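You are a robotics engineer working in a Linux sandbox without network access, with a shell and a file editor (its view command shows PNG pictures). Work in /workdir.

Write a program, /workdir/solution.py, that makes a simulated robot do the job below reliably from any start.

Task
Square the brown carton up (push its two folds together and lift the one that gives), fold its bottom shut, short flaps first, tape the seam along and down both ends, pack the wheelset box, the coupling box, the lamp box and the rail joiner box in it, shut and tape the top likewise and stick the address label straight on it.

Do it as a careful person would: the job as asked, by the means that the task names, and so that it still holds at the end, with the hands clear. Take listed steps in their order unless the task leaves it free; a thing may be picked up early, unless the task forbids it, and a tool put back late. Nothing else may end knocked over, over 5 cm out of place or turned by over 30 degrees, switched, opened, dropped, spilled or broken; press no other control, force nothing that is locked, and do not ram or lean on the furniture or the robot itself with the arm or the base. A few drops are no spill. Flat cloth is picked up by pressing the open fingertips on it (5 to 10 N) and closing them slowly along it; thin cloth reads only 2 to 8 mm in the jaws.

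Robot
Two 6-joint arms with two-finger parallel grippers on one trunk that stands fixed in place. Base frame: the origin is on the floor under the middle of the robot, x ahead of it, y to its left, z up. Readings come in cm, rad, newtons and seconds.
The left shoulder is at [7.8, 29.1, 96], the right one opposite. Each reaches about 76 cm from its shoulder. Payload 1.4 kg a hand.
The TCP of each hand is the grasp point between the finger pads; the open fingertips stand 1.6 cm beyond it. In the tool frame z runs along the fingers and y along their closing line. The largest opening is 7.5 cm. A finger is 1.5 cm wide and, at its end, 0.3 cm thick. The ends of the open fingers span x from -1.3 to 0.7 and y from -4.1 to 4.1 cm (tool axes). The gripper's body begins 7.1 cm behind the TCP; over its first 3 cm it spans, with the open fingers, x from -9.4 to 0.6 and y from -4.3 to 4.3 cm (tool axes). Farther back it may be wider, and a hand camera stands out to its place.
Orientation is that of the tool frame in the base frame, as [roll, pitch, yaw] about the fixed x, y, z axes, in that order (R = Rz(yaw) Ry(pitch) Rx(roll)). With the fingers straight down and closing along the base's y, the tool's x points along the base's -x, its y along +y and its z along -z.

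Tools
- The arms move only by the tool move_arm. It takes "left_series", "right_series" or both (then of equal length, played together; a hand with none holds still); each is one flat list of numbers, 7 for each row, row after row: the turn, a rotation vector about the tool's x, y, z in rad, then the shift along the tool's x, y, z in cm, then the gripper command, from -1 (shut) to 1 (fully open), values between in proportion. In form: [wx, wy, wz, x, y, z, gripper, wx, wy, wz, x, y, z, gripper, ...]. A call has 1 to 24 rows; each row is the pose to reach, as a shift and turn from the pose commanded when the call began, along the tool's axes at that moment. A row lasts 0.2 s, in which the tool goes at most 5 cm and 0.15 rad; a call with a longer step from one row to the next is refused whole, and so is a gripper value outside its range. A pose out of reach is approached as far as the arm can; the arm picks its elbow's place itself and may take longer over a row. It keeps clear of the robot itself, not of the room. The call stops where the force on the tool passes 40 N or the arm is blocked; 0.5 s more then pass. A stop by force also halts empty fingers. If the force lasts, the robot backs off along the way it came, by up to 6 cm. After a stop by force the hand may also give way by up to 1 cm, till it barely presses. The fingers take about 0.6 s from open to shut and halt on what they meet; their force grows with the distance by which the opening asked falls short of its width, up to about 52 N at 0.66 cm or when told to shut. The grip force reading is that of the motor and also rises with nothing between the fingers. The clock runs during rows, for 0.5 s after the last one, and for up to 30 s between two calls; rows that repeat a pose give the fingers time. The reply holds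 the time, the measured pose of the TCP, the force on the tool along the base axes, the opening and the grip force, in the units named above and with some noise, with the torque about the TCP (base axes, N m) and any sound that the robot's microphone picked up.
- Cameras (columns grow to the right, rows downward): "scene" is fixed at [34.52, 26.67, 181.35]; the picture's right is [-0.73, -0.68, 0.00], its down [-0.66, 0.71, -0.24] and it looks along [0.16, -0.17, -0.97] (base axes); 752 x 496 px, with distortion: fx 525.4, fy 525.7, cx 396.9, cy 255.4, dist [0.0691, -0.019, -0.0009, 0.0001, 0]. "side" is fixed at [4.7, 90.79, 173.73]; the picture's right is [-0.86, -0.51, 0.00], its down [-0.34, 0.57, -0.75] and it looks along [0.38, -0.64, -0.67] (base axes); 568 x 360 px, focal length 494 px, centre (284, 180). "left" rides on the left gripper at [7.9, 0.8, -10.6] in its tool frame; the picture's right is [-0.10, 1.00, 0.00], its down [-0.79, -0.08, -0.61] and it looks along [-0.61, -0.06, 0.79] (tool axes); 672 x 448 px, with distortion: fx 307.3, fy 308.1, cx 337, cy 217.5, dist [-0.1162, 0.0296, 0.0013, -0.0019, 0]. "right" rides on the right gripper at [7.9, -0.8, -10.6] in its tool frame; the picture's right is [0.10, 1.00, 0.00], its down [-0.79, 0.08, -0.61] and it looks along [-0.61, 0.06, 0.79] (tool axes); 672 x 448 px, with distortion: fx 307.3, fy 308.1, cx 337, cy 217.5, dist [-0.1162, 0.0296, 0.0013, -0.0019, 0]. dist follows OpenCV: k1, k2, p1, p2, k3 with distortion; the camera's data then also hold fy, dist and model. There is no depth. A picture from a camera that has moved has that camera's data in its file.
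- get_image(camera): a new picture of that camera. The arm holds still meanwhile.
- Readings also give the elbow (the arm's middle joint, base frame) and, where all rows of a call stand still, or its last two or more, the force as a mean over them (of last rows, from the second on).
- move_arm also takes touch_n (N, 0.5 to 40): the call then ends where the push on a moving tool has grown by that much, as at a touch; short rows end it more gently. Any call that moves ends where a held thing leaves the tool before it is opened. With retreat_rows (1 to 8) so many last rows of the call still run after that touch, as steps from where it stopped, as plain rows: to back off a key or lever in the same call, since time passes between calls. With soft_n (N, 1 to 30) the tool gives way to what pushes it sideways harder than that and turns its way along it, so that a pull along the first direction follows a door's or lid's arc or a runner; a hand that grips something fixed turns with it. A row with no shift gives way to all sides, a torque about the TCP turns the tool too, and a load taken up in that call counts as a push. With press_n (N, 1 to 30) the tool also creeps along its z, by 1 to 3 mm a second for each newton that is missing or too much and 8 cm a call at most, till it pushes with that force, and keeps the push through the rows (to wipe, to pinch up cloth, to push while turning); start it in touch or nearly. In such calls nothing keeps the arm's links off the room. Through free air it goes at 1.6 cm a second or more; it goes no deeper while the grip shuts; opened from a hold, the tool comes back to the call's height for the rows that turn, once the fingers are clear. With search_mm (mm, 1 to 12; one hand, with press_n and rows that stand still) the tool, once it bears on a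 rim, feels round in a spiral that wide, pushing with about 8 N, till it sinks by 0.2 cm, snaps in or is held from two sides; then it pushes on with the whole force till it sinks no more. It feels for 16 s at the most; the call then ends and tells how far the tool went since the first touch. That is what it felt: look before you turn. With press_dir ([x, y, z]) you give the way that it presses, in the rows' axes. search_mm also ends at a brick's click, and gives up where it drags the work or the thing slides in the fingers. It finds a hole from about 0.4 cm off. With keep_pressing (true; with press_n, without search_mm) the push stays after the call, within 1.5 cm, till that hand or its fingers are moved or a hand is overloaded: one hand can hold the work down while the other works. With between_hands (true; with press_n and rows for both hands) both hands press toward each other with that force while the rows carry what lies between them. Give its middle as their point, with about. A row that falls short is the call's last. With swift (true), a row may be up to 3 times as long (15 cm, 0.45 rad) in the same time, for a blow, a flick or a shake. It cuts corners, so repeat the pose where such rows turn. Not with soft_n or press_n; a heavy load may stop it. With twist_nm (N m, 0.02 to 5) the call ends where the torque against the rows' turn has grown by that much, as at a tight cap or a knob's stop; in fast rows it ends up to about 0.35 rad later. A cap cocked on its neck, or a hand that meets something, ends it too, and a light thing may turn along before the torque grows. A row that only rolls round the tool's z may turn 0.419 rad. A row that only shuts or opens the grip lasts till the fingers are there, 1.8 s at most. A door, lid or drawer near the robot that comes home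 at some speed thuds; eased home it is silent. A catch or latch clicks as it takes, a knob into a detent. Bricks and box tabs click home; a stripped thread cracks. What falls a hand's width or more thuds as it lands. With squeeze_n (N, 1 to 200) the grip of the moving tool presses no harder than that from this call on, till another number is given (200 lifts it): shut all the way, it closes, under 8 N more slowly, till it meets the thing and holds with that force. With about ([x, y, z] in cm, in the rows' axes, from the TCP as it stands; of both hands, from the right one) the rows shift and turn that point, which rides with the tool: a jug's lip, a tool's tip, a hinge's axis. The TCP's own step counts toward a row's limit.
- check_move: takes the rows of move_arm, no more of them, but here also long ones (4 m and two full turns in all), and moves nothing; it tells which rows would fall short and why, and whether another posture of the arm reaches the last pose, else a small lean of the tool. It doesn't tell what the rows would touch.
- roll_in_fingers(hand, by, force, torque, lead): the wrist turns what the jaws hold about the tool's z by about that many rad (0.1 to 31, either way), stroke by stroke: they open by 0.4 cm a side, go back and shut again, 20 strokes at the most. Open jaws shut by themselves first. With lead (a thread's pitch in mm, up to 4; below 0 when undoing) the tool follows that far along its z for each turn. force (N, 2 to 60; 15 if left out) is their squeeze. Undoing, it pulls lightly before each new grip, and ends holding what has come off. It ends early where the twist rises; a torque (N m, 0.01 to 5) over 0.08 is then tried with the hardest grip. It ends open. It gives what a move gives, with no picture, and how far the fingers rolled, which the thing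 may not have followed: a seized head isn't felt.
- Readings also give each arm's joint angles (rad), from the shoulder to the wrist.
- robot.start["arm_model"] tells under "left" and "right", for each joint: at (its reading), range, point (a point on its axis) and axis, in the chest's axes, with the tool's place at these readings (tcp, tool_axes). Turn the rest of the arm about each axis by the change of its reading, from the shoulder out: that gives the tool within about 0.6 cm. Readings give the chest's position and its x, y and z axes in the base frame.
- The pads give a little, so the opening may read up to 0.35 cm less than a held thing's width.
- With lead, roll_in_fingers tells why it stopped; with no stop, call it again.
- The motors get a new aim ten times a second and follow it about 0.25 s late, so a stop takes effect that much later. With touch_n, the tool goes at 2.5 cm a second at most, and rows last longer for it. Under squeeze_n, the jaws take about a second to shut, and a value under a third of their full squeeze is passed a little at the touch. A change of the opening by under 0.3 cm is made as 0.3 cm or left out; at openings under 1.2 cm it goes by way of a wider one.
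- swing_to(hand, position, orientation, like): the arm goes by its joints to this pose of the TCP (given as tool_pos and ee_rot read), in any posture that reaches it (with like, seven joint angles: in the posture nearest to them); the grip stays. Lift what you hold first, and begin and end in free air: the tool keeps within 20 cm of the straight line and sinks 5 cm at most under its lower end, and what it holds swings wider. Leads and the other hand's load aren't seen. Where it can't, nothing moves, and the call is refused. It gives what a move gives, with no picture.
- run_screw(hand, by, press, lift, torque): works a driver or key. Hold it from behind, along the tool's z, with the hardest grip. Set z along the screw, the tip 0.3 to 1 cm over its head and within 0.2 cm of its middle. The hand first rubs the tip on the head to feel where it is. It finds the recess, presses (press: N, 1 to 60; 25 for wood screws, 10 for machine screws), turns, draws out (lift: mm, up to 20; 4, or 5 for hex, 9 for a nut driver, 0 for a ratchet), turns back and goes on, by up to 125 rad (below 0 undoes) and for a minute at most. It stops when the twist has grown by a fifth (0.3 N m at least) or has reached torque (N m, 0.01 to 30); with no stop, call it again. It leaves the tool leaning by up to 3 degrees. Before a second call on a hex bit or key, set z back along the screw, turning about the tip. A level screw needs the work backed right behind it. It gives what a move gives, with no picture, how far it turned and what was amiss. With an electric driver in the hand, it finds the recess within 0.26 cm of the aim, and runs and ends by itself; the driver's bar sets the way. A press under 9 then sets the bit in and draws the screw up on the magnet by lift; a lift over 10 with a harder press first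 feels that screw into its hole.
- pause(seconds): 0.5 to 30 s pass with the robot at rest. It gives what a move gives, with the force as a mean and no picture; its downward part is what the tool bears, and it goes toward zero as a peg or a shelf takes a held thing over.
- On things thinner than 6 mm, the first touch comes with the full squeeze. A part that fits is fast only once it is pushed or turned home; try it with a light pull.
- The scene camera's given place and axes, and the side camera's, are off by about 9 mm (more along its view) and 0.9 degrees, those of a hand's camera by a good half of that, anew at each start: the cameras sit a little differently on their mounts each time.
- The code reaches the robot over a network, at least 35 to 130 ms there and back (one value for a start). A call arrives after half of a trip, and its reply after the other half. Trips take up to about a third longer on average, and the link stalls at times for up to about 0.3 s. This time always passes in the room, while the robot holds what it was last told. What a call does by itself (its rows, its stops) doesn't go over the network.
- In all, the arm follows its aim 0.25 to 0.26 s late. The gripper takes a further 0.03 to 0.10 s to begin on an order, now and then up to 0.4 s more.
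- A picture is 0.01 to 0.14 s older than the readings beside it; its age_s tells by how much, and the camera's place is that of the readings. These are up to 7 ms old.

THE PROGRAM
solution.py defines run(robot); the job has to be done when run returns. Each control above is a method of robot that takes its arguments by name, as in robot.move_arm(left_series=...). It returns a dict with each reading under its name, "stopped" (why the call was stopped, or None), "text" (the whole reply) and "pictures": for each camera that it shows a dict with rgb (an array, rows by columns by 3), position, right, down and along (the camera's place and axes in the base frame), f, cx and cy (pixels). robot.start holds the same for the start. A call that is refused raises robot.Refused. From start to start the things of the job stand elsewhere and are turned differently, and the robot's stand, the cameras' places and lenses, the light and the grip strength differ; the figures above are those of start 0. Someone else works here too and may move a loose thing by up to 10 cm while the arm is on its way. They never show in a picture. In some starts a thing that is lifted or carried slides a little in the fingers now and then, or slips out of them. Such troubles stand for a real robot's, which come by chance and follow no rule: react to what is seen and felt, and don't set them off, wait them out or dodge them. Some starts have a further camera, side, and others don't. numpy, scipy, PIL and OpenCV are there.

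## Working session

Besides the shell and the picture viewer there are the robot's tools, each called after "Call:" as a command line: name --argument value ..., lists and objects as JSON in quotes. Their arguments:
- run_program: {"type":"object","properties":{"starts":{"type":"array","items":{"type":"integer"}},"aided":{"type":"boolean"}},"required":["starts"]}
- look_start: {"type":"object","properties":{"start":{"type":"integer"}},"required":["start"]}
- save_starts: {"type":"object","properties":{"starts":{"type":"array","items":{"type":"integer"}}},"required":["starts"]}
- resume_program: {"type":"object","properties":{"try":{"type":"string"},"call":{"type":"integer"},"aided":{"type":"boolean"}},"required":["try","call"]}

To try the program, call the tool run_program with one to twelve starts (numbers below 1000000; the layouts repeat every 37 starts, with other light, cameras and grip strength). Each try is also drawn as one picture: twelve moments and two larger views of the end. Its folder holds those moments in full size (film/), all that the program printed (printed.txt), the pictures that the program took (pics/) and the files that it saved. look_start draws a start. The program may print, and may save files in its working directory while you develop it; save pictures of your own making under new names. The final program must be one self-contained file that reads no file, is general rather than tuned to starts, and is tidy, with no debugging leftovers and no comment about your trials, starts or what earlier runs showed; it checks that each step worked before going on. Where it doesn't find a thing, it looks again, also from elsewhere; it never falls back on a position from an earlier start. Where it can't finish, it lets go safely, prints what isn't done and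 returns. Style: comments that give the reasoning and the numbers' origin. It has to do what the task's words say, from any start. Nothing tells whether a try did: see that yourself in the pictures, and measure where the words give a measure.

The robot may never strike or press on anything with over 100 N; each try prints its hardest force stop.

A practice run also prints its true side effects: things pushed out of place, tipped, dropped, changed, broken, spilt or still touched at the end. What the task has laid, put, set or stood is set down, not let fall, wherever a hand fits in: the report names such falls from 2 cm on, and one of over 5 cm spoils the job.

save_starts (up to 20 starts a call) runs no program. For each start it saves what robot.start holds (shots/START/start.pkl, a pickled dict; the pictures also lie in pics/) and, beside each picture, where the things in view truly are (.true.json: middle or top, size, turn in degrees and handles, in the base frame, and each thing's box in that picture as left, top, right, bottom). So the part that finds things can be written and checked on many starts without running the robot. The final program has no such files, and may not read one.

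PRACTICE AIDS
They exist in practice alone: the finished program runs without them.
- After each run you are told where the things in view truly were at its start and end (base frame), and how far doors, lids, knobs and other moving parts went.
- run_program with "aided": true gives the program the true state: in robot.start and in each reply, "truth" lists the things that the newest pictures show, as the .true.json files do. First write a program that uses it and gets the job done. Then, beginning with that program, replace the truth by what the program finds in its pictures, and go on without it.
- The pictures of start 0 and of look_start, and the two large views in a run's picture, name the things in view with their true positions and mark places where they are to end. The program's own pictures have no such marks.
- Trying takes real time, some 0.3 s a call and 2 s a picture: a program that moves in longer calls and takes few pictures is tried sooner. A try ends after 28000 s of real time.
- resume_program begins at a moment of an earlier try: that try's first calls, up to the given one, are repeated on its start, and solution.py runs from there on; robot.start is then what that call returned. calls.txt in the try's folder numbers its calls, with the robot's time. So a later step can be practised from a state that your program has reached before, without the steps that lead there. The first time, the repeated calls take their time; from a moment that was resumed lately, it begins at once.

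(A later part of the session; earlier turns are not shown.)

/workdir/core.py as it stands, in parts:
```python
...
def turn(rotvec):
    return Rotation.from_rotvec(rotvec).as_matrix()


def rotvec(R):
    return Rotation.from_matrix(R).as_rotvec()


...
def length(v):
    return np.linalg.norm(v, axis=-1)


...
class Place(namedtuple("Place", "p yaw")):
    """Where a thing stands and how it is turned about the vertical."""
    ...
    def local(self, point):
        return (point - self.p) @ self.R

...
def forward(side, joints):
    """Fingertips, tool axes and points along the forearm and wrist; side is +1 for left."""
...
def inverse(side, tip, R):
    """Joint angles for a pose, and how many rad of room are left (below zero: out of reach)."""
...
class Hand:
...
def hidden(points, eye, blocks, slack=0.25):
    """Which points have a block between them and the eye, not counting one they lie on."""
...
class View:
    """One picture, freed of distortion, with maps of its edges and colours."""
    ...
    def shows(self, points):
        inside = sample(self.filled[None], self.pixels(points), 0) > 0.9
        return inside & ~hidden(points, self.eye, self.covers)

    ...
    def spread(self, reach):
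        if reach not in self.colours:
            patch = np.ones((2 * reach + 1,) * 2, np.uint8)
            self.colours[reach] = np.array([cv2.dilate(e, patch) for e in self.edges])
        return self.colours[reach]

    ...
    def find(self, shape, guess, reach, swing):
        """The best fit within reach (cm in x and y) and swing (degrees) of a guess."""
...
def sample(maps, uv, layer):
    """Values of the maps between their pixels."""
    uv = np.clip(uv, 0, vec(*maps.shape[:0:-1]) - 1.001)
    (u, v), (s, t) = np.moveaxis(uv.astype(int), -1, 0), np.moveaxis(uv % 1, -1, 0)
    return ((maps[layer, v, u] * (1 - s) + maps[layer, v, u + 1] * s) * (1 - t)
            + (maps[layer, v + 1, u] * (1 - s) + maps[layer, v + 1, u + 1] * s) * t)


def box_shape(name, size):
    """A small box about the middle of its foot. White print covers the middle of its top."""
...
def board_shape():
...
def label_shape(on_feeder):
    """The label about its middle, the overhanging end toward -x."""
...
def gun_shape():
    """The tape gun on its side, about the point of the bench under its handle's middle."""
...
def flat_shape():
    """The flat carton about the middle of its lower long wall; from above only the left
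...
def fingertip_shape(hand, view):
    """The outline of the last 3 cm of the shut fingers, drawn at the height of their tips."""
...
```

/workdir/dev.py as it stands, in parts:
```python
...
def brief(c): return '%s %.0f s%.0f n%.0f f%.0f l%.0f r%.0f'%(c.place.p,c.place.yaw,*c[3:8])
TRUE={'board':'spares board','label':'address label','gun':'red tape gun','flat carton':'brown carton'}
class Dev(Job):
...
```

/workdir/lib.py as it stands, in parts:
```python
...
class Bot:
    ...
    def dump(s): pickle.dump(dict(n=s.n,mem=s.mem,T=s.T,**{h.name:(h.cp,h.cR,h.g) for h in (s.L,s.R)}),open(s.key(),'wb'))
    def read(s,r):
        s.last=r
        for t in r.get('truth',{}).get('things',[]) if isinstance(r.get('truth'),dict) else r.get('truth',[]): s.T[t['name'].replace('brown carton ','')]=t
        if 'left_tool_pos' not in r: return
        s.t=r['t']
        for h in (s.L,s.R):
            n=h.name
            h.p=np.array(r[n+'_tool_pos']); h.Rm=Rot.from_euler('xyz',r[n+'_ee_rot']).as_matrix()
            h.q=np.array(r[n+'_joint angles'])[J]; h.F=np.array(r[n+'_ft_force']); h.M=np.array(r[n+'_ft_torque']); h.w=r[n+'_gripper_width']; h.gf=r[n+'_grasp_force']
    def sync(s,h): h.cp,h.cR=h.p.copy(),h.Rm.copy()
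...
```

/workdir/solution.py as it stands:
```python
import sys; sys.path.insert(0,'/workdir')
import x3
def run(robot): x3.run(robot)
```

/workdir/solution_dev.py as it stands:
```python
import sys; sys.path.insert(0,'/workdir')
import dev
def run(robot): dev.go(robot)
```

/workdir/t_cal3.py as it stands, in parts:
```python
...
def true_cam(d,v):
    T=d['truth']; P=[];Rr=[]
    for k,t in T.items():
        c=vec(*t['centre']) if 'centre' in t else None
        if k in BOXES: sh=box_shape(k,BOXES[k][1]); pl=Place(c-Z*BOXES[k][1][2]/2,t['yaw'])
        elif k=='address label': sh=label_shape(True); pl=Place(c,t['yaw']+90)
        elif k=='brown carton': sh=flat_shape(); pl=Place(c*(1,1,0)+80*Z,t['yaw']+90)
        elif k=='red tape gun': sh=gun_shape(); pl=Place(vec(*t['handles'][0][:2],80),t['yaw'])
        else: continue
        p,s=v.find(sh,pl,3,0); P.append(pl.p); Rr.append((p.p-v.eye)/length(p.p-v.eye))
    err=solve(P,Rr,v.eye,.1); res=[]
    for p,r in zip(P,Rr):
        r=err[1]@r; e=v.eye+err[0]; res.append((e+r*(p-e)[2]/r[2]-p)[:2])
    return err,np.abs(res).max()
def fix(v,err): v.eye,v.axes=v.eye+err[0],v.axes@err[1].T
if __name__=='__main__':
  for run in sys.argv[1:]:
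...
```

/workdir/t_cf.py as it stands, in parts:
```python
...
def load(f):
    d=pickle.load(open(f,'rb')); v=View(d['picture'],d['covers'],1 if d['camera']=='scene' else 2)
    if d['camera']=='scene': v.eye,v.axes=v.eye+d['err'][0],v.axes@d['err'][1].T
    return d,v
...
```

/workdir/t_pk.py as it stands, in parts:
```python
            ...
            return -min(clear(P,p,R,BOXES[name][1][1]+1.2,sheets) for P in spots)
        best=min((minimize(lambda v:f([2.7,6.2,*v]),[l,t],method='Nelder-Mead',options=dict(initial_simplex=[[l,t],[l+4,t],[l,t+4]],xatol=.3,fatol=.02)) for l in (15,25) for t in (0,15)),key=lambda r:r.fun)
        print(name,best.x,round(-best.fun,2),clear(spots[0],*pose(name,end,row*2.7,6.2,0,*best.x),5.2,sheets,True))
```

```bash
cd /workdir; cp solution_dev.py solution.py; cat > t_pose.py <<'E'
import sys,pickle; from t_cal3 import *
from scipy.optimize import minimize
def things(T):
    out=[]
    for k,t in T.items():
        c=vec(*t['centre']) if 'centre' in t else None
        if k in BOXES: out.append((box_shape(k,BOXES[k][1]),Place(c-Z*BOXES[k][1][2]/2,t['yaw'])))
        elif k=='address label': out.append((label_shape(True),Place(c,t['yaw']+90)))
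        elif k=='brown carton': out.append((flat_shape(),Place(c*(1,1,0)+80*Z,t['yaw']+90)))
        elif k=='red tape gun': out.append((gun_shape(),Place(vec(*t['handles'][0][:2],80),t['yaw'])))
        elif k=='spares board': out.append((board_shape(),Place(c+.7*Z,t['yaw']+90)))
    return out
def camfit(v,th,wide):
    P=[];Q=[]
    for sh,pl in th:
        p,t=np.vstack(sh.points),np.vstack(sh.tangents); k=~hidden(p,pl.local(v.eye),sh.blocks); p,t=p[k]@pl.R.T+pl.p,t[k]@pl.R.T
        k=v.shows(p)&((p-v.eye)@v.axes[2]>5); P.append(p[k]); Q.append(p[k]+.3*t[k])
    P,Q=np.vstack(P),np.vstack(Q)
    if len(P)<120: return None
    mid=P.mean(0)
    def pose(x):   # shift keeps the middle of the things in the same pixel
        e=v.eye+x[3:]; a=(mid-v.eye)/length(mid-v.eye); b=(mid-e)/length(mid-e); return e,turn(np.cross(a,b))@turn(np.radians(x[:3])@v.axes)
    def score(x,sp):
        e,R=pose(x); A=v.axes@R.T
        def px(p): l=(p-e)@A.T; return l[:,:2]/l[:,2:]*v.focal+v.centre
        uv=px(P); run=px(Q)-uv; d=np.round(np.arctan2(run[:,1],run[:,0])/np.pi*DIRECTIONS).astype(int)%DIRECTIONS
        return sample(v.spread(sp),uv,d).mean()
    g=np.arange(-wide,wide+.1,wide/8); C=sorted(((score(vec(a,b,c,0,0,0),3),a,b,c) for a in g for b in g for c in g[::4]*.7),reverse=True)[:4]
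    best=[]
    for _,a,b,c in C:
        x=vec(a,b,c,0,0,0)
        for sp,st in((2,1),(1,.5),(0,.3),(0,.15)):
            x=minimize(lambda x:-score(x,sp),x,method='Nelder-Mead',options=dict(initial_simplex=x+np.vstack([np.zeros(6),np.diag([.5,.5,1,1,1,1])*st]),xatol=.02,fatol=1e-4,maxfev=400)).x
        best.append((score(x,0),x))
    s,x=max(best,key=lambda b:b[0]); e,R=pose(x); return e-v.eye,R,s,len(P)
if __name__=='__main__':
  for run in sys.argv[1:]:
    D=pickle.load(open(f'runs/{run}/poses.pkl','rb')); th=things(D[-1]['truth']); cams={}; out=[]
    for c in('scene','side'):
        v=View(D[0]['pics'][c],D[0]['covers']); r=camfit(v,th,2); cams[c]=v,r[:2]; print(run,c,v.eye,r[0],np.degrees(rotvec(r[1])),'%.2f'%r[2],r[3])
    for d in D[1:]:
        vs={}
        for c,(bg,err) in cams.items():
            v=View(d['pics'][c]); fix(v,err); ch=np.abs(cv2.GaussianBlur(np.log(v.rgb+15.)-np.log(bg.rgb+15.),(0,0),.8)).max(-1)
            m=(np.clip(ch*5-.5,0,1)*np.clip((.4-v.saturation)*6,0,1)).astype(np.float32); v.colours['dark']=m; v.colours['light']=1-m; vs[c]=v
        for nm,side in(('left',1),('right',-1)):
            h=Hand(nm,side); h.tip,h.R,h.width=d['hands'][nm]; o=dict(side=side,tip=h.tip,R=h.R,q=vec(*d[nm+'_joint angles']),rays={})
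            for c,v in vs.items():
                if hidden(h.tip[None]+.7*h.R[:,2],v.eye,d['covers'])[0] or not v.shows(h.tip[None])[0] or abs((v.eye-h.tip)@h.R[:,2])/length(v.eye-h.tip)>.85: continue
                try: p,s=v.find(fingertip_shape(h,v),Place(h.tip,0),0,0)
                except Exception: continue
                o['rays'][c]=(v.eye,p.p,s,p.yaw)
            v=View(d['pics'][nm],d['covers']); o['cam']=camfit(v,th,8); o['eye']=v.eye; out.append(o)
    pickle.dump(out,open(f'runs/{run}/fits.pkl','wb'))
E
export OMP_NUM_THREADS=1 OPENBLAS_NUM_THREADS=1; (python3 t_pose.py 078_start5 078_start7 > dry0.txt 2>&1 &); python3 t_pose.py 078_start20 078_start22; sleep 15; cat dry0.txt
cat > t_pose2.py <<'E'
import sys,pickle; from dev import *
for run in sys.argv[1:]:
  O=pickle.load(open(f'runs/{run}/fits.pkl','rb'))
  for side in(1,-1):
    for o in O:
        if o['side']!=side: continue
        s=''.join(' %s%s %.2f'%(c[:2],(r[1]-o['tip'])[:2],r[2]) for c,r in o['rays'].items() if r[2]>.8)
        if o['cam'] and o['cam'][2]>.25: s+=' cam%s rot%s %.2f n%d'%(o['cam'][0],np.degrees(rotvec(o['cam'][1])),*o['cam'][2:])
        if s: print(side,np.degrees(inverse(side,o['tip'],o['R'])[0]).round().astype(int),s)
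E
python3 t_pose2.py 078_start5
```

```text
078_start20 scene [ 19.3 -14.5 182.6] [-0.1 -1.   0.3] [1.2 0.4 0.3] 0.49 1072
078_start20 side [ 52.2  65.7 144.5] [ 0.4 -0.4 -1.3] [-0.2  0.   0. ] 0.48 830
078_start22 scene [ 62.6 -10.2 185.3] [-0.8 -1.4 -0.6] [-0.1  1.   0.2] 0.48 1072
078_start22 side [ 32.6  70.2 144.2] [-0.8 -0.7  1.6] [0.1 0.2 0.3] 0.46 961
078_start5 scene [ 44.2 -20.7 184.1] [ 0.9 -0.5 -1.7] [ 0.3  0.4 -0.1] 0.49 1012
078_start5 side [  6.9 -86.3 186.3] [1.6 0.2 1. ] [-0.1  1.1  0.4] 0.48 695
078_start7 scene [ 25.2 -22.7 183.2] [0.7 0.1 0.4] [-0.5 -0.3 -0.2] 0.49 1072
078_start7 side [ 37.5  70.9 144.4] [-0.4 -0.6  1.1] [0.6 0.1 0.1] 0.49 1034
1 [ -3   8 121  15  41 104]  sc[-0.6  0.6] 1.06 si[-0.4  2.7] 0.95 cam[-1.8 -1.4  1.1] rot[ 1.9 -2.4  0.4] 0.37 n158
1 [ -1 -11 135  -3  24 -39]  sc[-1.  1.] 1.01 si[-0.3  4. ] 0.97 cam[ 0.2  0.9 -6.2] rot[-6.5 -1.6 -0.4] 0.39 n197
1 [ -13    0  141  -30   79 -108]  cam[-1.1 -1.1  2.8] rot[ 3.1 -1.5  0. ] 0.52 n152
1 [ 23  29  70  61 114  20]  cam[-0.4  0.3 -0.2] rot[-1.6 -2.2  0.1] 0.46 n153
1 [ 20   0 129 -10  91 -15]  cam[-2.1  0.8  1.6] rot[-0.5 -1.2  1.5] 0.44 n280
1 [ 18 -10 122  34  97  38]  cam[-0.6  0.7  0.2] rot[-1.5 -1.8 -0.5] 0.45 n311
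1 [-18   8 117  51  50  88]  sc[-0.4  1.2] 1.04 cam[-1.   0.4  0.5] rot[-0.5 -1.9  0.5] 0.45 n179
1 [ -5  13 112 -11  48  31]  sc[-0.9  0.4] 0.86 si[-0.3  3.1] 0.91
1 [ -5   0 141 -32  82 -92]  cam[-0.5  0.1  1.4] rot[-1.4 -0.3  0.8] 0.55 n142
1 [   9  -15  133   35   75 -111]  cam[-1.1  0.   1.6] rot[-0.2 -2.6  1.2] 0.45 n741
1 [-13  -6 115  36  64  -5]  si[0.3 3.1] 1.05 cam[-0.9 -0.2  0.5] rot[ 0.2 -1.8  1. ] 0.48 n381
1 [ 36  20  79  73 103 -91]  cam[-0.9  0.3  0.5] rot[-1.8 -2.5  0.9] 0.46 n420
1 [  8 -15 126  23  74   0]  si[0.  3.2] 0.97 cam[-0.3  0.1  0.4] rot[-0.8 -1.6  0.4] 0.45 n606
1 [ -2  23 110 -24  26  42]  sc[-0.9  0.4] 0.94 si[-0.3  1.5] 0.94
1 [ 13  11  90  45 100  30]  cam[ 0.6 -1.5  0.4] rot[-0.  -0.8  3.4] 0.56 n144
1 [ 16   0 105  47 104  -4]  cam[-0.8 -0.4  0.2] rot[-0.9 -2.4  1.2] 0.45 n376
1 [-21  -6 131  -2  72  97]  cam[ 0.2 -0.9  1.7] rot[-0.3  0.6  2.2] 0.53 n171
1 [ -8  15  91  51  97 107]  cam[-1.1  1.   2.6] rot[-4.4 -2.7 -0.7] 0.51 n215
1 [-32  37  65  55  26 -38]  sc[-0.4  0.9] 0.86 si[-0.7  0.5] 0.83
1 [ -37    8  156  -56   26 -112]  sc[-1.3  0.8] 1.07 si[-1.2  1.8] 0.99 cam[-1.6 -0.1  1.6] rot[ 0.3 -1.4  1.1] 0.52 n214
1 [ 16  16  86  42 102 -25]  cam[ 0.2  0.6 -0.1] rot[-1.8 -1.5  0. ] 0.45 n282
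1 [-29 -15 141  12  51  79]  sc[-0.7  1.3] 1.09 si[-0.4  2.8] 0.95 cam[-1.2 -0.2  1.5] rot[ 0.4 -0.5 -0. ] 0.49 n170
1 [-20 -15 137  15  48  15]  sc[-0.6  1.2] 1.06 si[-0.1  3. ] 1.03 cam[-1.2  1.1 -0.7] rot[-0.1 -3.8 -1.3] 0.48 n237
-1 [-36  29  70  60  85 -48]  cam[0.5 0.3 0.6] rot[-1.4  3.3 -0.8] 0.49 n463
-1 [-20  -8 122  17  96  96]  cam[ 0.1 -0.8 -1.6] rot[-0.4  3.4  1.1] 0.43 n338
-1 [ 22   3 131   1 159 -36]  cam[ 0.2 -0.   1.3] rot[ 2.4  2.9 -0.4] 0.53 n412
-1 [ -8   8  96  38  78 -81]  cam[0.6 0.2 0.1] rot[0.1 3.1 0. ] 0.56 n337
-1 [-25  -9 135  -4 114 -10]  cam[-3.  -0.   0.3] rot[-1.1  2.7 -2.2] 0.49 n284
-1 [-38  17  89  32  72 -67]  cam[-0.  -0.3 -0.2] rot[-1.9  2.9  0.7] 0.52 n267
-1 [-55   7 109  13  54 -68]  cam[-0.7 -0.6 -0.6] rot[-2.7  2.   1.6] 0.49 n252
-1 [-39  16 102  24  79 -22]  cam[-0.3 -0.2 -0.3] rot[-1.3  2.7 -0.3] 0.46 n302
-1 [-47   3 113  13  99  47]  cam[ 1.5 -2.2  1. ] rot[-4.3  4.4  2.5] 0.46 n287
-1 [ -3   3 121  36 129 -90]  cam[ 1.3 -0.5  0.1] rot[ 0.4  2.5 -0.8] 0.38 n242
-1 [  1  18  98  47 149 101]  cam[ 0.6 -0.2 -1.2] rot[2.1 3.7 1.7] 0.41 n422
-1 [-48  11  92  54  67  75]  cam[ 0.2 -1.1 -1.3] rot[-1.3  3.4  0.2] 0.42 n308
-1 [-23  16 105  23 127 -31]  cam[-0.4 -0.   0.4] rot[-0.4  2.7 -1.1] 0.44 n324
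-1 [-32 -10 123  28  97  72]  cam[ 0.7 -1.8 -1.3] rot[-0.2  4.6  1.3] 0.40 n255
-1 [-19  22  82  46 108  33]  cam[-0.9 -0.5  0.1] rot[0.4 3.3 0. ] 0.43 n384
-1 [ -30   10  142  -50   95 -108]  sc[ 0.7 -1.2] 1.07
-1 [-34  44  55  64  62  44]  cam[ 0.  -1.  -0.2] rot[0.2 3.7 0.1] 0.42 n157
-1 [  -3   -7  131   31  119 -102]  cam[ 1.7 -0.2  0.2] rot[-0.3  3.6 -0.7] 0.48 n333
-1 [-33 -18 134   8  79  -8]  cam[-0.3 -0.2 -0.3] rot[-1.   3.3  0.5] 0.49 n335
-1 [-34   5 115  22  96 -95]  cam[ 1.6 -0.7  0.5] rot[-1.1  4.2 -0. ] 0.37 n165
-1 [-23   5 107  17  81 -55]  cam[-0.  -0.  -0.1] rot[-0.7  3.1  0.5] 0.56 n232
-1 [  8  21  78  80 118 -35]  cam[1.1 0.4 1.2] rot[ 1.2  2.2 -1.6] 0.51 n509
-1 [-21  23  72  66  88   1]  cam[0.1 0.1 0.6] rot[ 0.5  3.8 -0.3] 0.50 n466
-1 [-33  -2 101  51  79  61]  cam[ 0.1 -0.3 -0.4] rot[-1.6  4.2  0.5] 0.38 n249
-1 [  6  25  95  44 162  -4]  sc[ 0.8 -0.9] 1.02 cam[-1.  -0.2  1.2] rot[ 1.9  1.7 -2. ] 0.45 n273
```

```bash
cd /workdir; cat > t_pose3.py <<'E'
import sys,pickle; from dev import *
from scipy.optimize import least_squares
np.set_printoptions(precision=2)
for run in sys.argv[1:]:
  O=pickle.load(open(f'runs/{run}/fits.pkl','rb'))
  for side in(1,-1):
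    os_=[o for o in O if o['side']==side]
    def res(x,split=False,sig=1):
        A=[];B=[];C=[]
        for o in os_:
            q=inverse(side,o['tip'],o['R'])[0]; t0,R0,_=forward(side,q); t,R,_=forward(side,q+np.radians(x[:6])); t=t-t0+o['tip']+x[12:15]
            for c,(eye,p,s,yaw) in o['rays'].items():
                if s>.93: r=(p-eye)/length(p-eye); d=t-eye; A.append(d-r*(d@r))
            if o['cam'] and o['cam'][2]>.36 and o['cam'][3]>220:
                m=(o['eye']-o['tip'])@o['R']; B.append(t+R@(m+x[6:9])-o['eye']-o['cam'][0]); C.append(np.degrees(rotvec(R@turn(np.radians(x[9:12]))@R0.T@o['cam'][1].T)))
        if split: return np.array(A),np.array(B),np.array(C)
        return np.r_[np.ravel(A)/.15,np.ravel(B)/.5,np.ravel(C)/.7,x[:6]/3,x[6:9]/.4,x[9:12]/.5,x[12:15]/.1]
    x=least_squares(res,np.zeros(15),loss='soft_l1').x; A,B,C=res(x,True); A0,B0,C0=res(0*x,True); md=lambda a:np.median(length(a)) if len(a) else np.nan
    E=np.array([(lambda q:forward(side,q+np.radians(x[:6]))[0]-forward(side,q)[0])(inverse(side,o['tip'],o['R'])[0]) for o in os_])
    print(run[4:],side,'dq',x[:6],'mount',x[6:9],x[9:12],'\n      tips n%d %.2f->%.2f (max %.2f)'%(len(A),md(A0),md(A),length(A).max()),'cam n%d %.2f->%.2f'%(len(B),md(B0),md(B)),'rot %.2f->%.2f'%(md(C0),md(C)),'tip err mean',E.mean(0),'max',np.abs(E).max(0))
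E
python3 t_pose3.py 078_start5 078_start20 078_start7 078_start22
```

```text
start5 1 dq [-0.7  -1.21 -0.49 -1.21 -0.83  0.23] mount [0.03 0.25 0.14] [0.02 0.85 0.03] 
      tips n15 1.41->0.54 (max 1.22) cam n9 1.03->0.67 rot 2.39->0.90 tip err mean [0.44 0.24 1.46] max [0.76 0.62 1.86]
start5 -1 dq [ 1.28  1.69 -1.5   3.53  1.46  0.58] mount [ 0.28  0.74 -0.07] [-0.32 -0.69 -0.08] 
      tips n2 1.27->0.51 (max 0.64) cam n22 1.18->0.59 rot 3.59->0.79 tip err mean [-0.21 -0.7  -0.86] max [0.73 1.18 1.81]
start20 1 dq [-0.01 -1.45  1.09 -2.25 -0.26 -2.13] mount [-0.27 -0.02  0.26] [-0.25 -0.41  0.1 ] 
      tips n9 1.17->0.25 (max 0.90) cam n13 1.03->0.51 rot 4.01->0.68 tip err mean [ 0.11 -0.05  0.79] max [0.5  0.42 1.41]
start20 -1 dq [ 0.18 -0.31 -0.78  0.22 -0.2   0.24] mount [-0.51  0.05  1.  ] [ 0.35 -0.74 -0.14] 
      tips n16 0.87->0.29 (max 1.02) cam n21 0.92->0.72 rot 1.83->0.72 tip err mean [ 0.3  -0.09  0.65] max [0.4  0.24 0.78]
start7 1 dq [-0.51 -0.73  0.18  0.4  -1.21 -3.91] mount [-0.07  0.15  0.17] [ 0.26  0.07 -0.05] 
      tips n10 0.73->0.40 (max 0.80) cam n18 1.35->0.74 rot 3.65->0.82 tip err mean [-0.24  0.13  0.3 ] max [0.53 0.42 0.63]
start7 -1 dq [ 0.18 -1.02 -1.08  2.09  0.51  0.5 ] mount [0.47 0.35 0.76] [-0.13 -0.38 -0.13] 
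      tips n11 1.35->0.42 (max 0.69) cam n23 0.83->0.83 rot 0.82->0.44 tip err mean [-0.26 -0.13  0.98] max [0.54 0.33 1.2 ]
start22 1 dq [ 0.75 -0.07  0.54 -0.08  2.01 -4.82] mount [-0.03  0.54 -0.15] [0.51 0.1  0.02] 
      tips n12 0.65->0.27 (max 0.55) cam n13 1.73->0.49 rot 5.41->0.50 tip err mean [-0.11  0.15 -0.41] max [0.73 0.61 0.94]
start22 -1 dq [-0.24  1.84 -2.78  4.96 -1.44  3.04] mount [-0.34  0.23  1.34] [ 0.39 -0.13 -0.18] 
      tips n8 0.67->0.25 (max 0.89) cam n22 1.69->0.54 rot 5.10->0.42 tip err mean [-0.27 -0.48 -0.63] max [1.06 1.09 1.87]
```

```bash
cd /workdir && ls && wc -l src/*.py && cat src/a_base.py src/b_arm.py
```

```text
__pycache__
aik.py
build.py
ck
core.py
crop.py
dev.py
dry0.txt
dry1.txt
e1.py
ed.py
fake.py
fitk.py
geo.py
kin.py
last.sh
lib.py
model.pkl
mont.py
pics
plan.py
r1.py
reach1.py
reach2.py
reach3.py
reach4.py
reach5.py
runs
s1.py
s2.py
s3.py
s4.py
s5.py
s6.py
shots
solution.py
solution_dev.py
src
start0
states
steps.py
t1.py
t_bar.py
t_bx.py
t_cal.py
t_cal2.py
t_cal3.py
t_cf.py
t_cf2.py
t_cf3.py
t_cf4.py
t_depth.py
t_lay.py
t_pk.py
t_pk2.py
t_pose.py
t_pose2.py
t_pose3.py
t_static.py
t_w.py
t_x.py
tab.py
tab2.py
tab3.py
tab4.py
tops.py
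tr.py
util.py
v
vis.py
x1.py
x2.py
x3.py
  142 src/a_base.py
  157 src/b_arm.py
  255 src/c_rig.py
  391 src/d_vision.py
 1026 src/e_job.py
 1971 total
"""Makes up the brown carton, packs the four boxes in it, tapes it and labels it.

Lengths are in cm, forces in N and angles in degrees unless they are joint angles (rad).
"""
import re
from collections import Counter, namedtuple
from functools import partial

import cv2
import numpy as np
from scipy.spatial.transform import Rotation

X, Y, Z = np.eye(3)
LEVEL = np.eye(3)

# ---------------------------------------------------------------------------------------
# The things of the job, as measured on the bench
# ---------------------------------------------------------------------------------------

BENCH = 80.0                  # height of the bench top

# The carton's own axes: x across it, y along the seam, z toward the open end.
HALF_X, HALF_Y = 7.25, 10.5   # half the inside; the walls' creases lie on their inner faces
CARD = 0.35                   # thickness of the card
MID_X, MID_Y = HALF_X + CARD / 2, HALF_Y + CARD / 2   # the flaps hinge in the card's middle
END = HALF_Y + CARD           # from the middle to the outside of an end wall
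LONG_HINGE = 4.6              # from the middle of the walls to the long flaps' creases
SHORT_HINGE = 4.25            # the short flaps' creases lie one card lower
FLAP = 7.25                   # from crease to free edge
SHUT = LONG_HINGE + CARD / 2  # from the middle to the outside of a shut end
OPEN = LONG_HINGE + FLAP      # from the middle to the edges of an open end
TAPE = 4.8                    # width of the tape

BOXES = {                     # in the order of packing: colour, then length, width, height
    "wheelset box": ("blue", (7.0, 4.0, 3.4)),
    "coupling box": ("red", (6.2, 4.2, 2.4)),
    "lamp box": ("green", (7.2, 3.6, 2.8)),
    "rail joiner box": ("yellow", (5.2, 3.6, 2.6)),
}
BOARD = (42.0, 19.0, 1.4)     # carries the boxes and the label feeder
LABEL = (11.4, 7.6)
LABEL_Z = 88.9                # it lies on top of its feeder...
OVERHANG = 2.4                # ...and one end stands out by this much


class Snag(Exception):
    """A step did not go as it should."""


# ---------------------------------------------------------------------------------------
# Small geometry
# ---------------------------------------------------------------------------------------

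def vec(*values):
    return np.array(values, float)


def turn(rotvec):
    return Rotation.from_rotvec(rotvec).as_matrix()


def rotvec(R):
    return Rotation.from_matrix(R).as_rotvec()


def rx(angle):
    return turn(X * np.radians(angle))


def ry(angle):
    return turn(Y * np.radians(angle))


def rz(angle):
    return turn(Z * np.radians(angle))


def sin(angle):
    return np.sin(np.radians(angle))


def cos(angle):
    return np.cos(np.radians(angle))


def length(v):
    return np.linalg.norm(v, axis=-1)


def bearing(v):
    return np.degrees(np.arctan2(v[1], v[0]))


def fold_angle(angle, period=360):
    """The same direction, within half a period of zero."""
    return (angle + period / 2) % period - period / 2


def blend(R0, R1, share):
    return R0 @ turn(rotvec(R0.T @ R1) * np.clip(share, 0, 1))


def aim(azimuth, tilt, roll=0):
    """Fingers tilted from straight down toward an azimuth. Unrolled, the camera is below."""
    return rz(azimuth) @ ry(-tilt) @ rz(roll) @ np.diag([-1.0, 1.0, -1.0])


class Place(namedtuple("Place", "p yaw")):
    """Where a thing stands and how it is turned about the vertical."""

    @property
    def R(self):
        return rz(self.yaw)

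    def at(self, x, y, z):
        return self.p + self.R @ vec(x, y, z)

    def local(self, point):
        return (point - self.p) @ self.R

    def differs(self, other, distance, angle):
        return length(self.p - other.p) > distance or abs(self.yaw - other.yaw) > angle


Block = namedtuple("Block", "p R half")   # a cuboid: middle, axes, half its size


def block(place, middle, size):
    return Block(place.at(*middle), place.R, vec(*size) / 2)


def in_blocks(points, blocks):
    """The points in the axes of each block, as (..., block, 3), and the blocks' half sizes."""
    middles, axes, halves = (np.array(part) for part in zip(*blocks))
    return np.einsum("...bi,bij->...bj", points[..., None, :] - middles, axes), halves


def distances(points, blocks):
    """From each point to each block; below zero inside."""
    local, halves = in_blocks(points, blocks)
    beyond = np.abs(local) - halves
    return length(np.maximum(beyond, 0)) + np.minimum(beyond.max(-1), 0)


# ---------------------------------------------------------------------------------------
# The arm: joints, give, bulk and routes. A hand's pose is that of its fingertips.
# ---------------------------------------------------------------------------------------

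TIP = 1.6   # from the TCP to the fingertips

# From robot.start["arm_model"]: a turret, three joints in its plane, a sideways joint, a roll.
TURRET = vec(6, 30, 96)
SHOULDER_OFFSET, UPPER_ARM, ELBOW_OFFSET, FOREARM, WRIST_LINK = 2.0, 26.4, 6.0, 24.5, 7.4
WRIST_TO_TIP = vec(4.4, 0, 16.63 + TIP)
LOWEST = vec(-2.583, -1.536, 0.035, -1.536, 0.035, -2.059)
HIGHEST = vec(3.019, 2.059, 3.054, 1.536, 3.107, 2.059)
# N cm per rad, from how far each joint reads off its command under a known push.
STIFFNESS = vec(25000, 25000, 25000, 1150, 1150, 1100)
# About how many cm the hand moves for a rad of each joint.
LEVERS = vec(45, 45, 35, 24, 18, 10)
LINK_RADIUS = 4.2


def forward(side, joints):
    """Fingertips, tool axes and points along the forearm and wrist; side is +1 for left."""
    q = np.moveaxis(np.asarray(joints, float), -1, 0)[..., None]
    out = X * np.cos(q[0]) - Y * np.sin(q[0])
    sideways = X * np.sin(q[0]) + Y * np.cos(q[0])

    def link(from_upright):
        return out * np.sin(from_upright) + Z * np.cos(from_upright)

    forearm, last = q[1] + q[2], q[1] + q[2] + q[3]
    elbow = (TURRET * (1, side, 1) + SHOULDER_OFFSET * out + UPPER_ARM * link(q[1])
             + ELBOW_OFFSET * link(forearm - np.pi / 2))
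    bend = elbow + FOREARM * link(forearm)
    wrist = bend + WRIST_LINK * link(last)
    z = link(last) * np.sin(q[4]) - sideways * np.cos(q[4])
    unrolled = link(last + np.pi / 2)
    x = unrolled * np.cos(q[5]) - np.cross(z, unrolled) * np.sin(q[5])
    R = np.stack([x, np.cross(z, x), z], -1)
    # The last two points stand for the motor that sticks out on the back of the wrist.
    links = [elbow + (bend - elbow) * share for share in (0, 0.25, 0.5, 0.75, 1)]
    links += [wrist, wrist - 5.5 * unrolled, (bend + wrist) / 2 - 5 * unrolled]
    return wrist + R @ WRIST_TO_TIP, R, np.stack(links, -2)


def inverse(side, tip, R):
    """Joint angles for a pose, and how many rad of room are left (below zero: out of reach)."""
    x, z = R[..., 0], R[..., 2]
    wrist = tip - R @ WRIST_TO_TIP - TURRET * (1, side, 1)
    azimuth = np.arctan2(wrist[..., 1], wrist[..., 0])
    c, s = np.cos(azimuth), np.sin(azimuth)
    last = np.arctan2(z[..., 0] * c + z[..., 1] * s, z[..., 2])
    sideways = np.arccos(np.clip(z[..., 0] * s - z[..., 1] * c, -1, 1))
    out = np.hypot(wrist[..., 0], wrist[..., 1]) - SHOULDER_OFFSET - WRIST_LINK * np.sin(last)
    up = wrist[..., 2] - WRIST_LINK * np.cos(last)
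    span, lower = np.hypot(out, up), np.hypot(ELBOW_OFFSET, FOREARM)
    bend = np.arccos(np.clip((span**2 - UPPER_ARM**2 - lower**2) / (2 * UPPER_ARM * lower), -1, 1))
    shoulder = np.arctan2(out, up) - np.arctan2(lower * np.sin(bend), UPPER_ARM + lower * np.cos(bend))
    elbow = bend + np.arctan2(ELBOW_OFFSET, FOREARM)
    unrolled = np.stack([np.cos(last) * c, np.cos(last) * s, -np.sin(last)], -1)
    roll = np.arctan2((np.cross(x, unrolled) * z).sum(-1), (x * unrolled).sum(-1))
    pitch = fold_angle(last - shoulder - elbow, 2 * np.pi)
    joints = np.stack([-azimuth, shoulder, elbow, pitch, sideways, roll], -1)
    room = np.minimum(joints - LOWEST, HIGHEST - joints).min(-1)
    # The arm is stretched at 51.6 cm; the last centimetre is of no use.
    return joints, np.minimum(room, (50.5 - span) * 0.08)


def brace(side, tip, R, loads):
    """The pose to command so that the soft joints, bent by the loads, leave the hand at the
    given one. A load is a point in the tool's axes and the force that acts on it."""
    joints, room = inverse(side, tip, R)
    if room < -0.08 or not any(force.any() for _, force in loads):
        return tip, R
    tips, axes, _ = forward(side, np.vstack([joints, joints + 1e-4 * np.eye(6)]))
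    work = sum((tips + axes @ point) @ force for point, force in loads)
    return forward(side, joints - (work[1:] - work[0]) / 1e-4 / STIFFNESS)[:2]


def hand_points(gap):
    """Points on the outside of a hand that is open by gap, in its axes."""
    points = []
    for back in (0, 1.5, 3, 5, 7, 8.6):
        # A finger is a plate: one edge straight, one slanted, thicker toward its root.
        thick, slanted = 0.3 + 0.22 * back, -1.3 - 0.94 * back
        for x, y in ((0.7, thick), ((0.7 + slanted) / 2, thick), (slanted, 0.3 * thick)):
            points += [(x, gap / 2 + y, -back), (x, -gap / 2 - y, -back)]
    points += [(x, y, z) for x in (0.6, -4.4, -9.4) for y in (-4.3, 0, 4.3) for z in (-8.7, -11.7)]
    points += [(x, y, z) for x in (7, 10.5) for y in (-2.3, 2.3) for z in (-11.3, -15)]   # camera
    points += [(3, 0, -13), (5, 0, -13)]                                                  # its stalk
    points += [(-4.4 + 3.3 * cos(a), 3.3 * sin(a), z) for a in range(0, 360, 60)          # motor
               for z in (-15, -19, -22)]
    return np.array(points)


def bulk(side, joints, gap, cargo=()):
    """The arm as balls: their middles and radii. Cargo is rows of x, y, z, radius."""
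    tip, R, links = forward(side, joints)
    balls = np.vstack([np.pad(hand_points(gap), ((0, 0), (0, 1))), np.reshape(cargo, (-1, 4))])
    middles = tip[..., None, :] + np.einsum("...ij,kj->...ki", R, balls[:, :3])
    return (np.concatenate([middles, links], -2),
            np.append(balls[:, 3], [LINK_RADIUS] * links.shape[-2]))


def find_route(start, goal, shape, blocks, other):
    """Joint postures from start to goal that keep shape(joints) clear of the blocks and of
    the other arm's balls, or None. Two trees of free moves grow till they meet."""
    def clearances(joints):
        middles, radii = shape(joints)
        to_blocks = (distances(middles, blocks) - radii[:, None]).min(1)
        to_arm = (length(middles[:, :, None] - other[0]) - radii[:, None] - other[1]).min((1, 2))
        return np.column_stack([to_blocks, to_arm - 1.5]), middles

    end_gaps, end_middles = clearances(np.array([start, goal]))

    def walk(a, b):
        """The free part of the move from a to b, and whether that is all of it."""
        count = int(np.abs((b - a) * LEVERS).sum() / 2) + 1
        joints = a + (b - a) * np.arange(1, count + 1)[:, None] / count
        gaps, middles = clearances(joints)
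        # 2.5 cm cover the arm's cut corners. Near an end that is closer to something, the
        # need starts from what that end has and grows with the distance from it.
        away = length(middles[:, None] - end_middles).max(-1)
        free = (gaps >= np.minimum(2.5, (end_gaps - 0.25 + 0.2 * away[..., None]).min(1))).all(1)
        return joints[:count if free.all() else free.argmin()], free.all()

    def grow(tree, target):
        branch = min(tree, key=lambda b: np.abs((b[-1] - target) * LEVERS).sum())
        joints, arrived = walk(branch[-1], target)
        if len(joints):
            branch = branch + [joints[-1]]
            tree.append(branch)
        return branch, arrived

    if walk(start, goal)[1]:
        return [start, goal]
    chance = np.random.default_rng(0)
    # Stay in front of the trunk, with the elbow up.
    low = np.maximum(LOWEST + 0.06, (-1.3, -0.8, 0, -2, 0, -3))
    high = np.minimum(HIGHEST - 0.06, (1.3, 1.5, 2.6, 2, 4, 3))
    trees = [[start]], [[goal]]
    for attempt in range(1200):
        mine, theirs = trees[attempt % 2], trees[1 - attempt % 2]
        stride = chance.normal(size=6) * chance.choice([3, 8]) / LEVERS
        near, _ = grow(mine, np.clip(mine[chance.integers(len(mine))][-1] + stride, low, high))
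        far, met = grow(theirs, near[-1])
        if met:
            break
    else:
        return None
    route = (near + far[-2::-1])[::-1 if attempt % 2 else 1]
    for _ in range(40):   # cut the detours
        i, j = sorted(chance.integers(len(route) - 1, size=2))
        a, b = (route[k] + (route[k + 1] - route[k]) * chance.random() for k in (i, j))
        if i < j and walk(a, b)[1]:
            route = route[:i + 1] + [a, b] + route[j + 1:]
    return route
```

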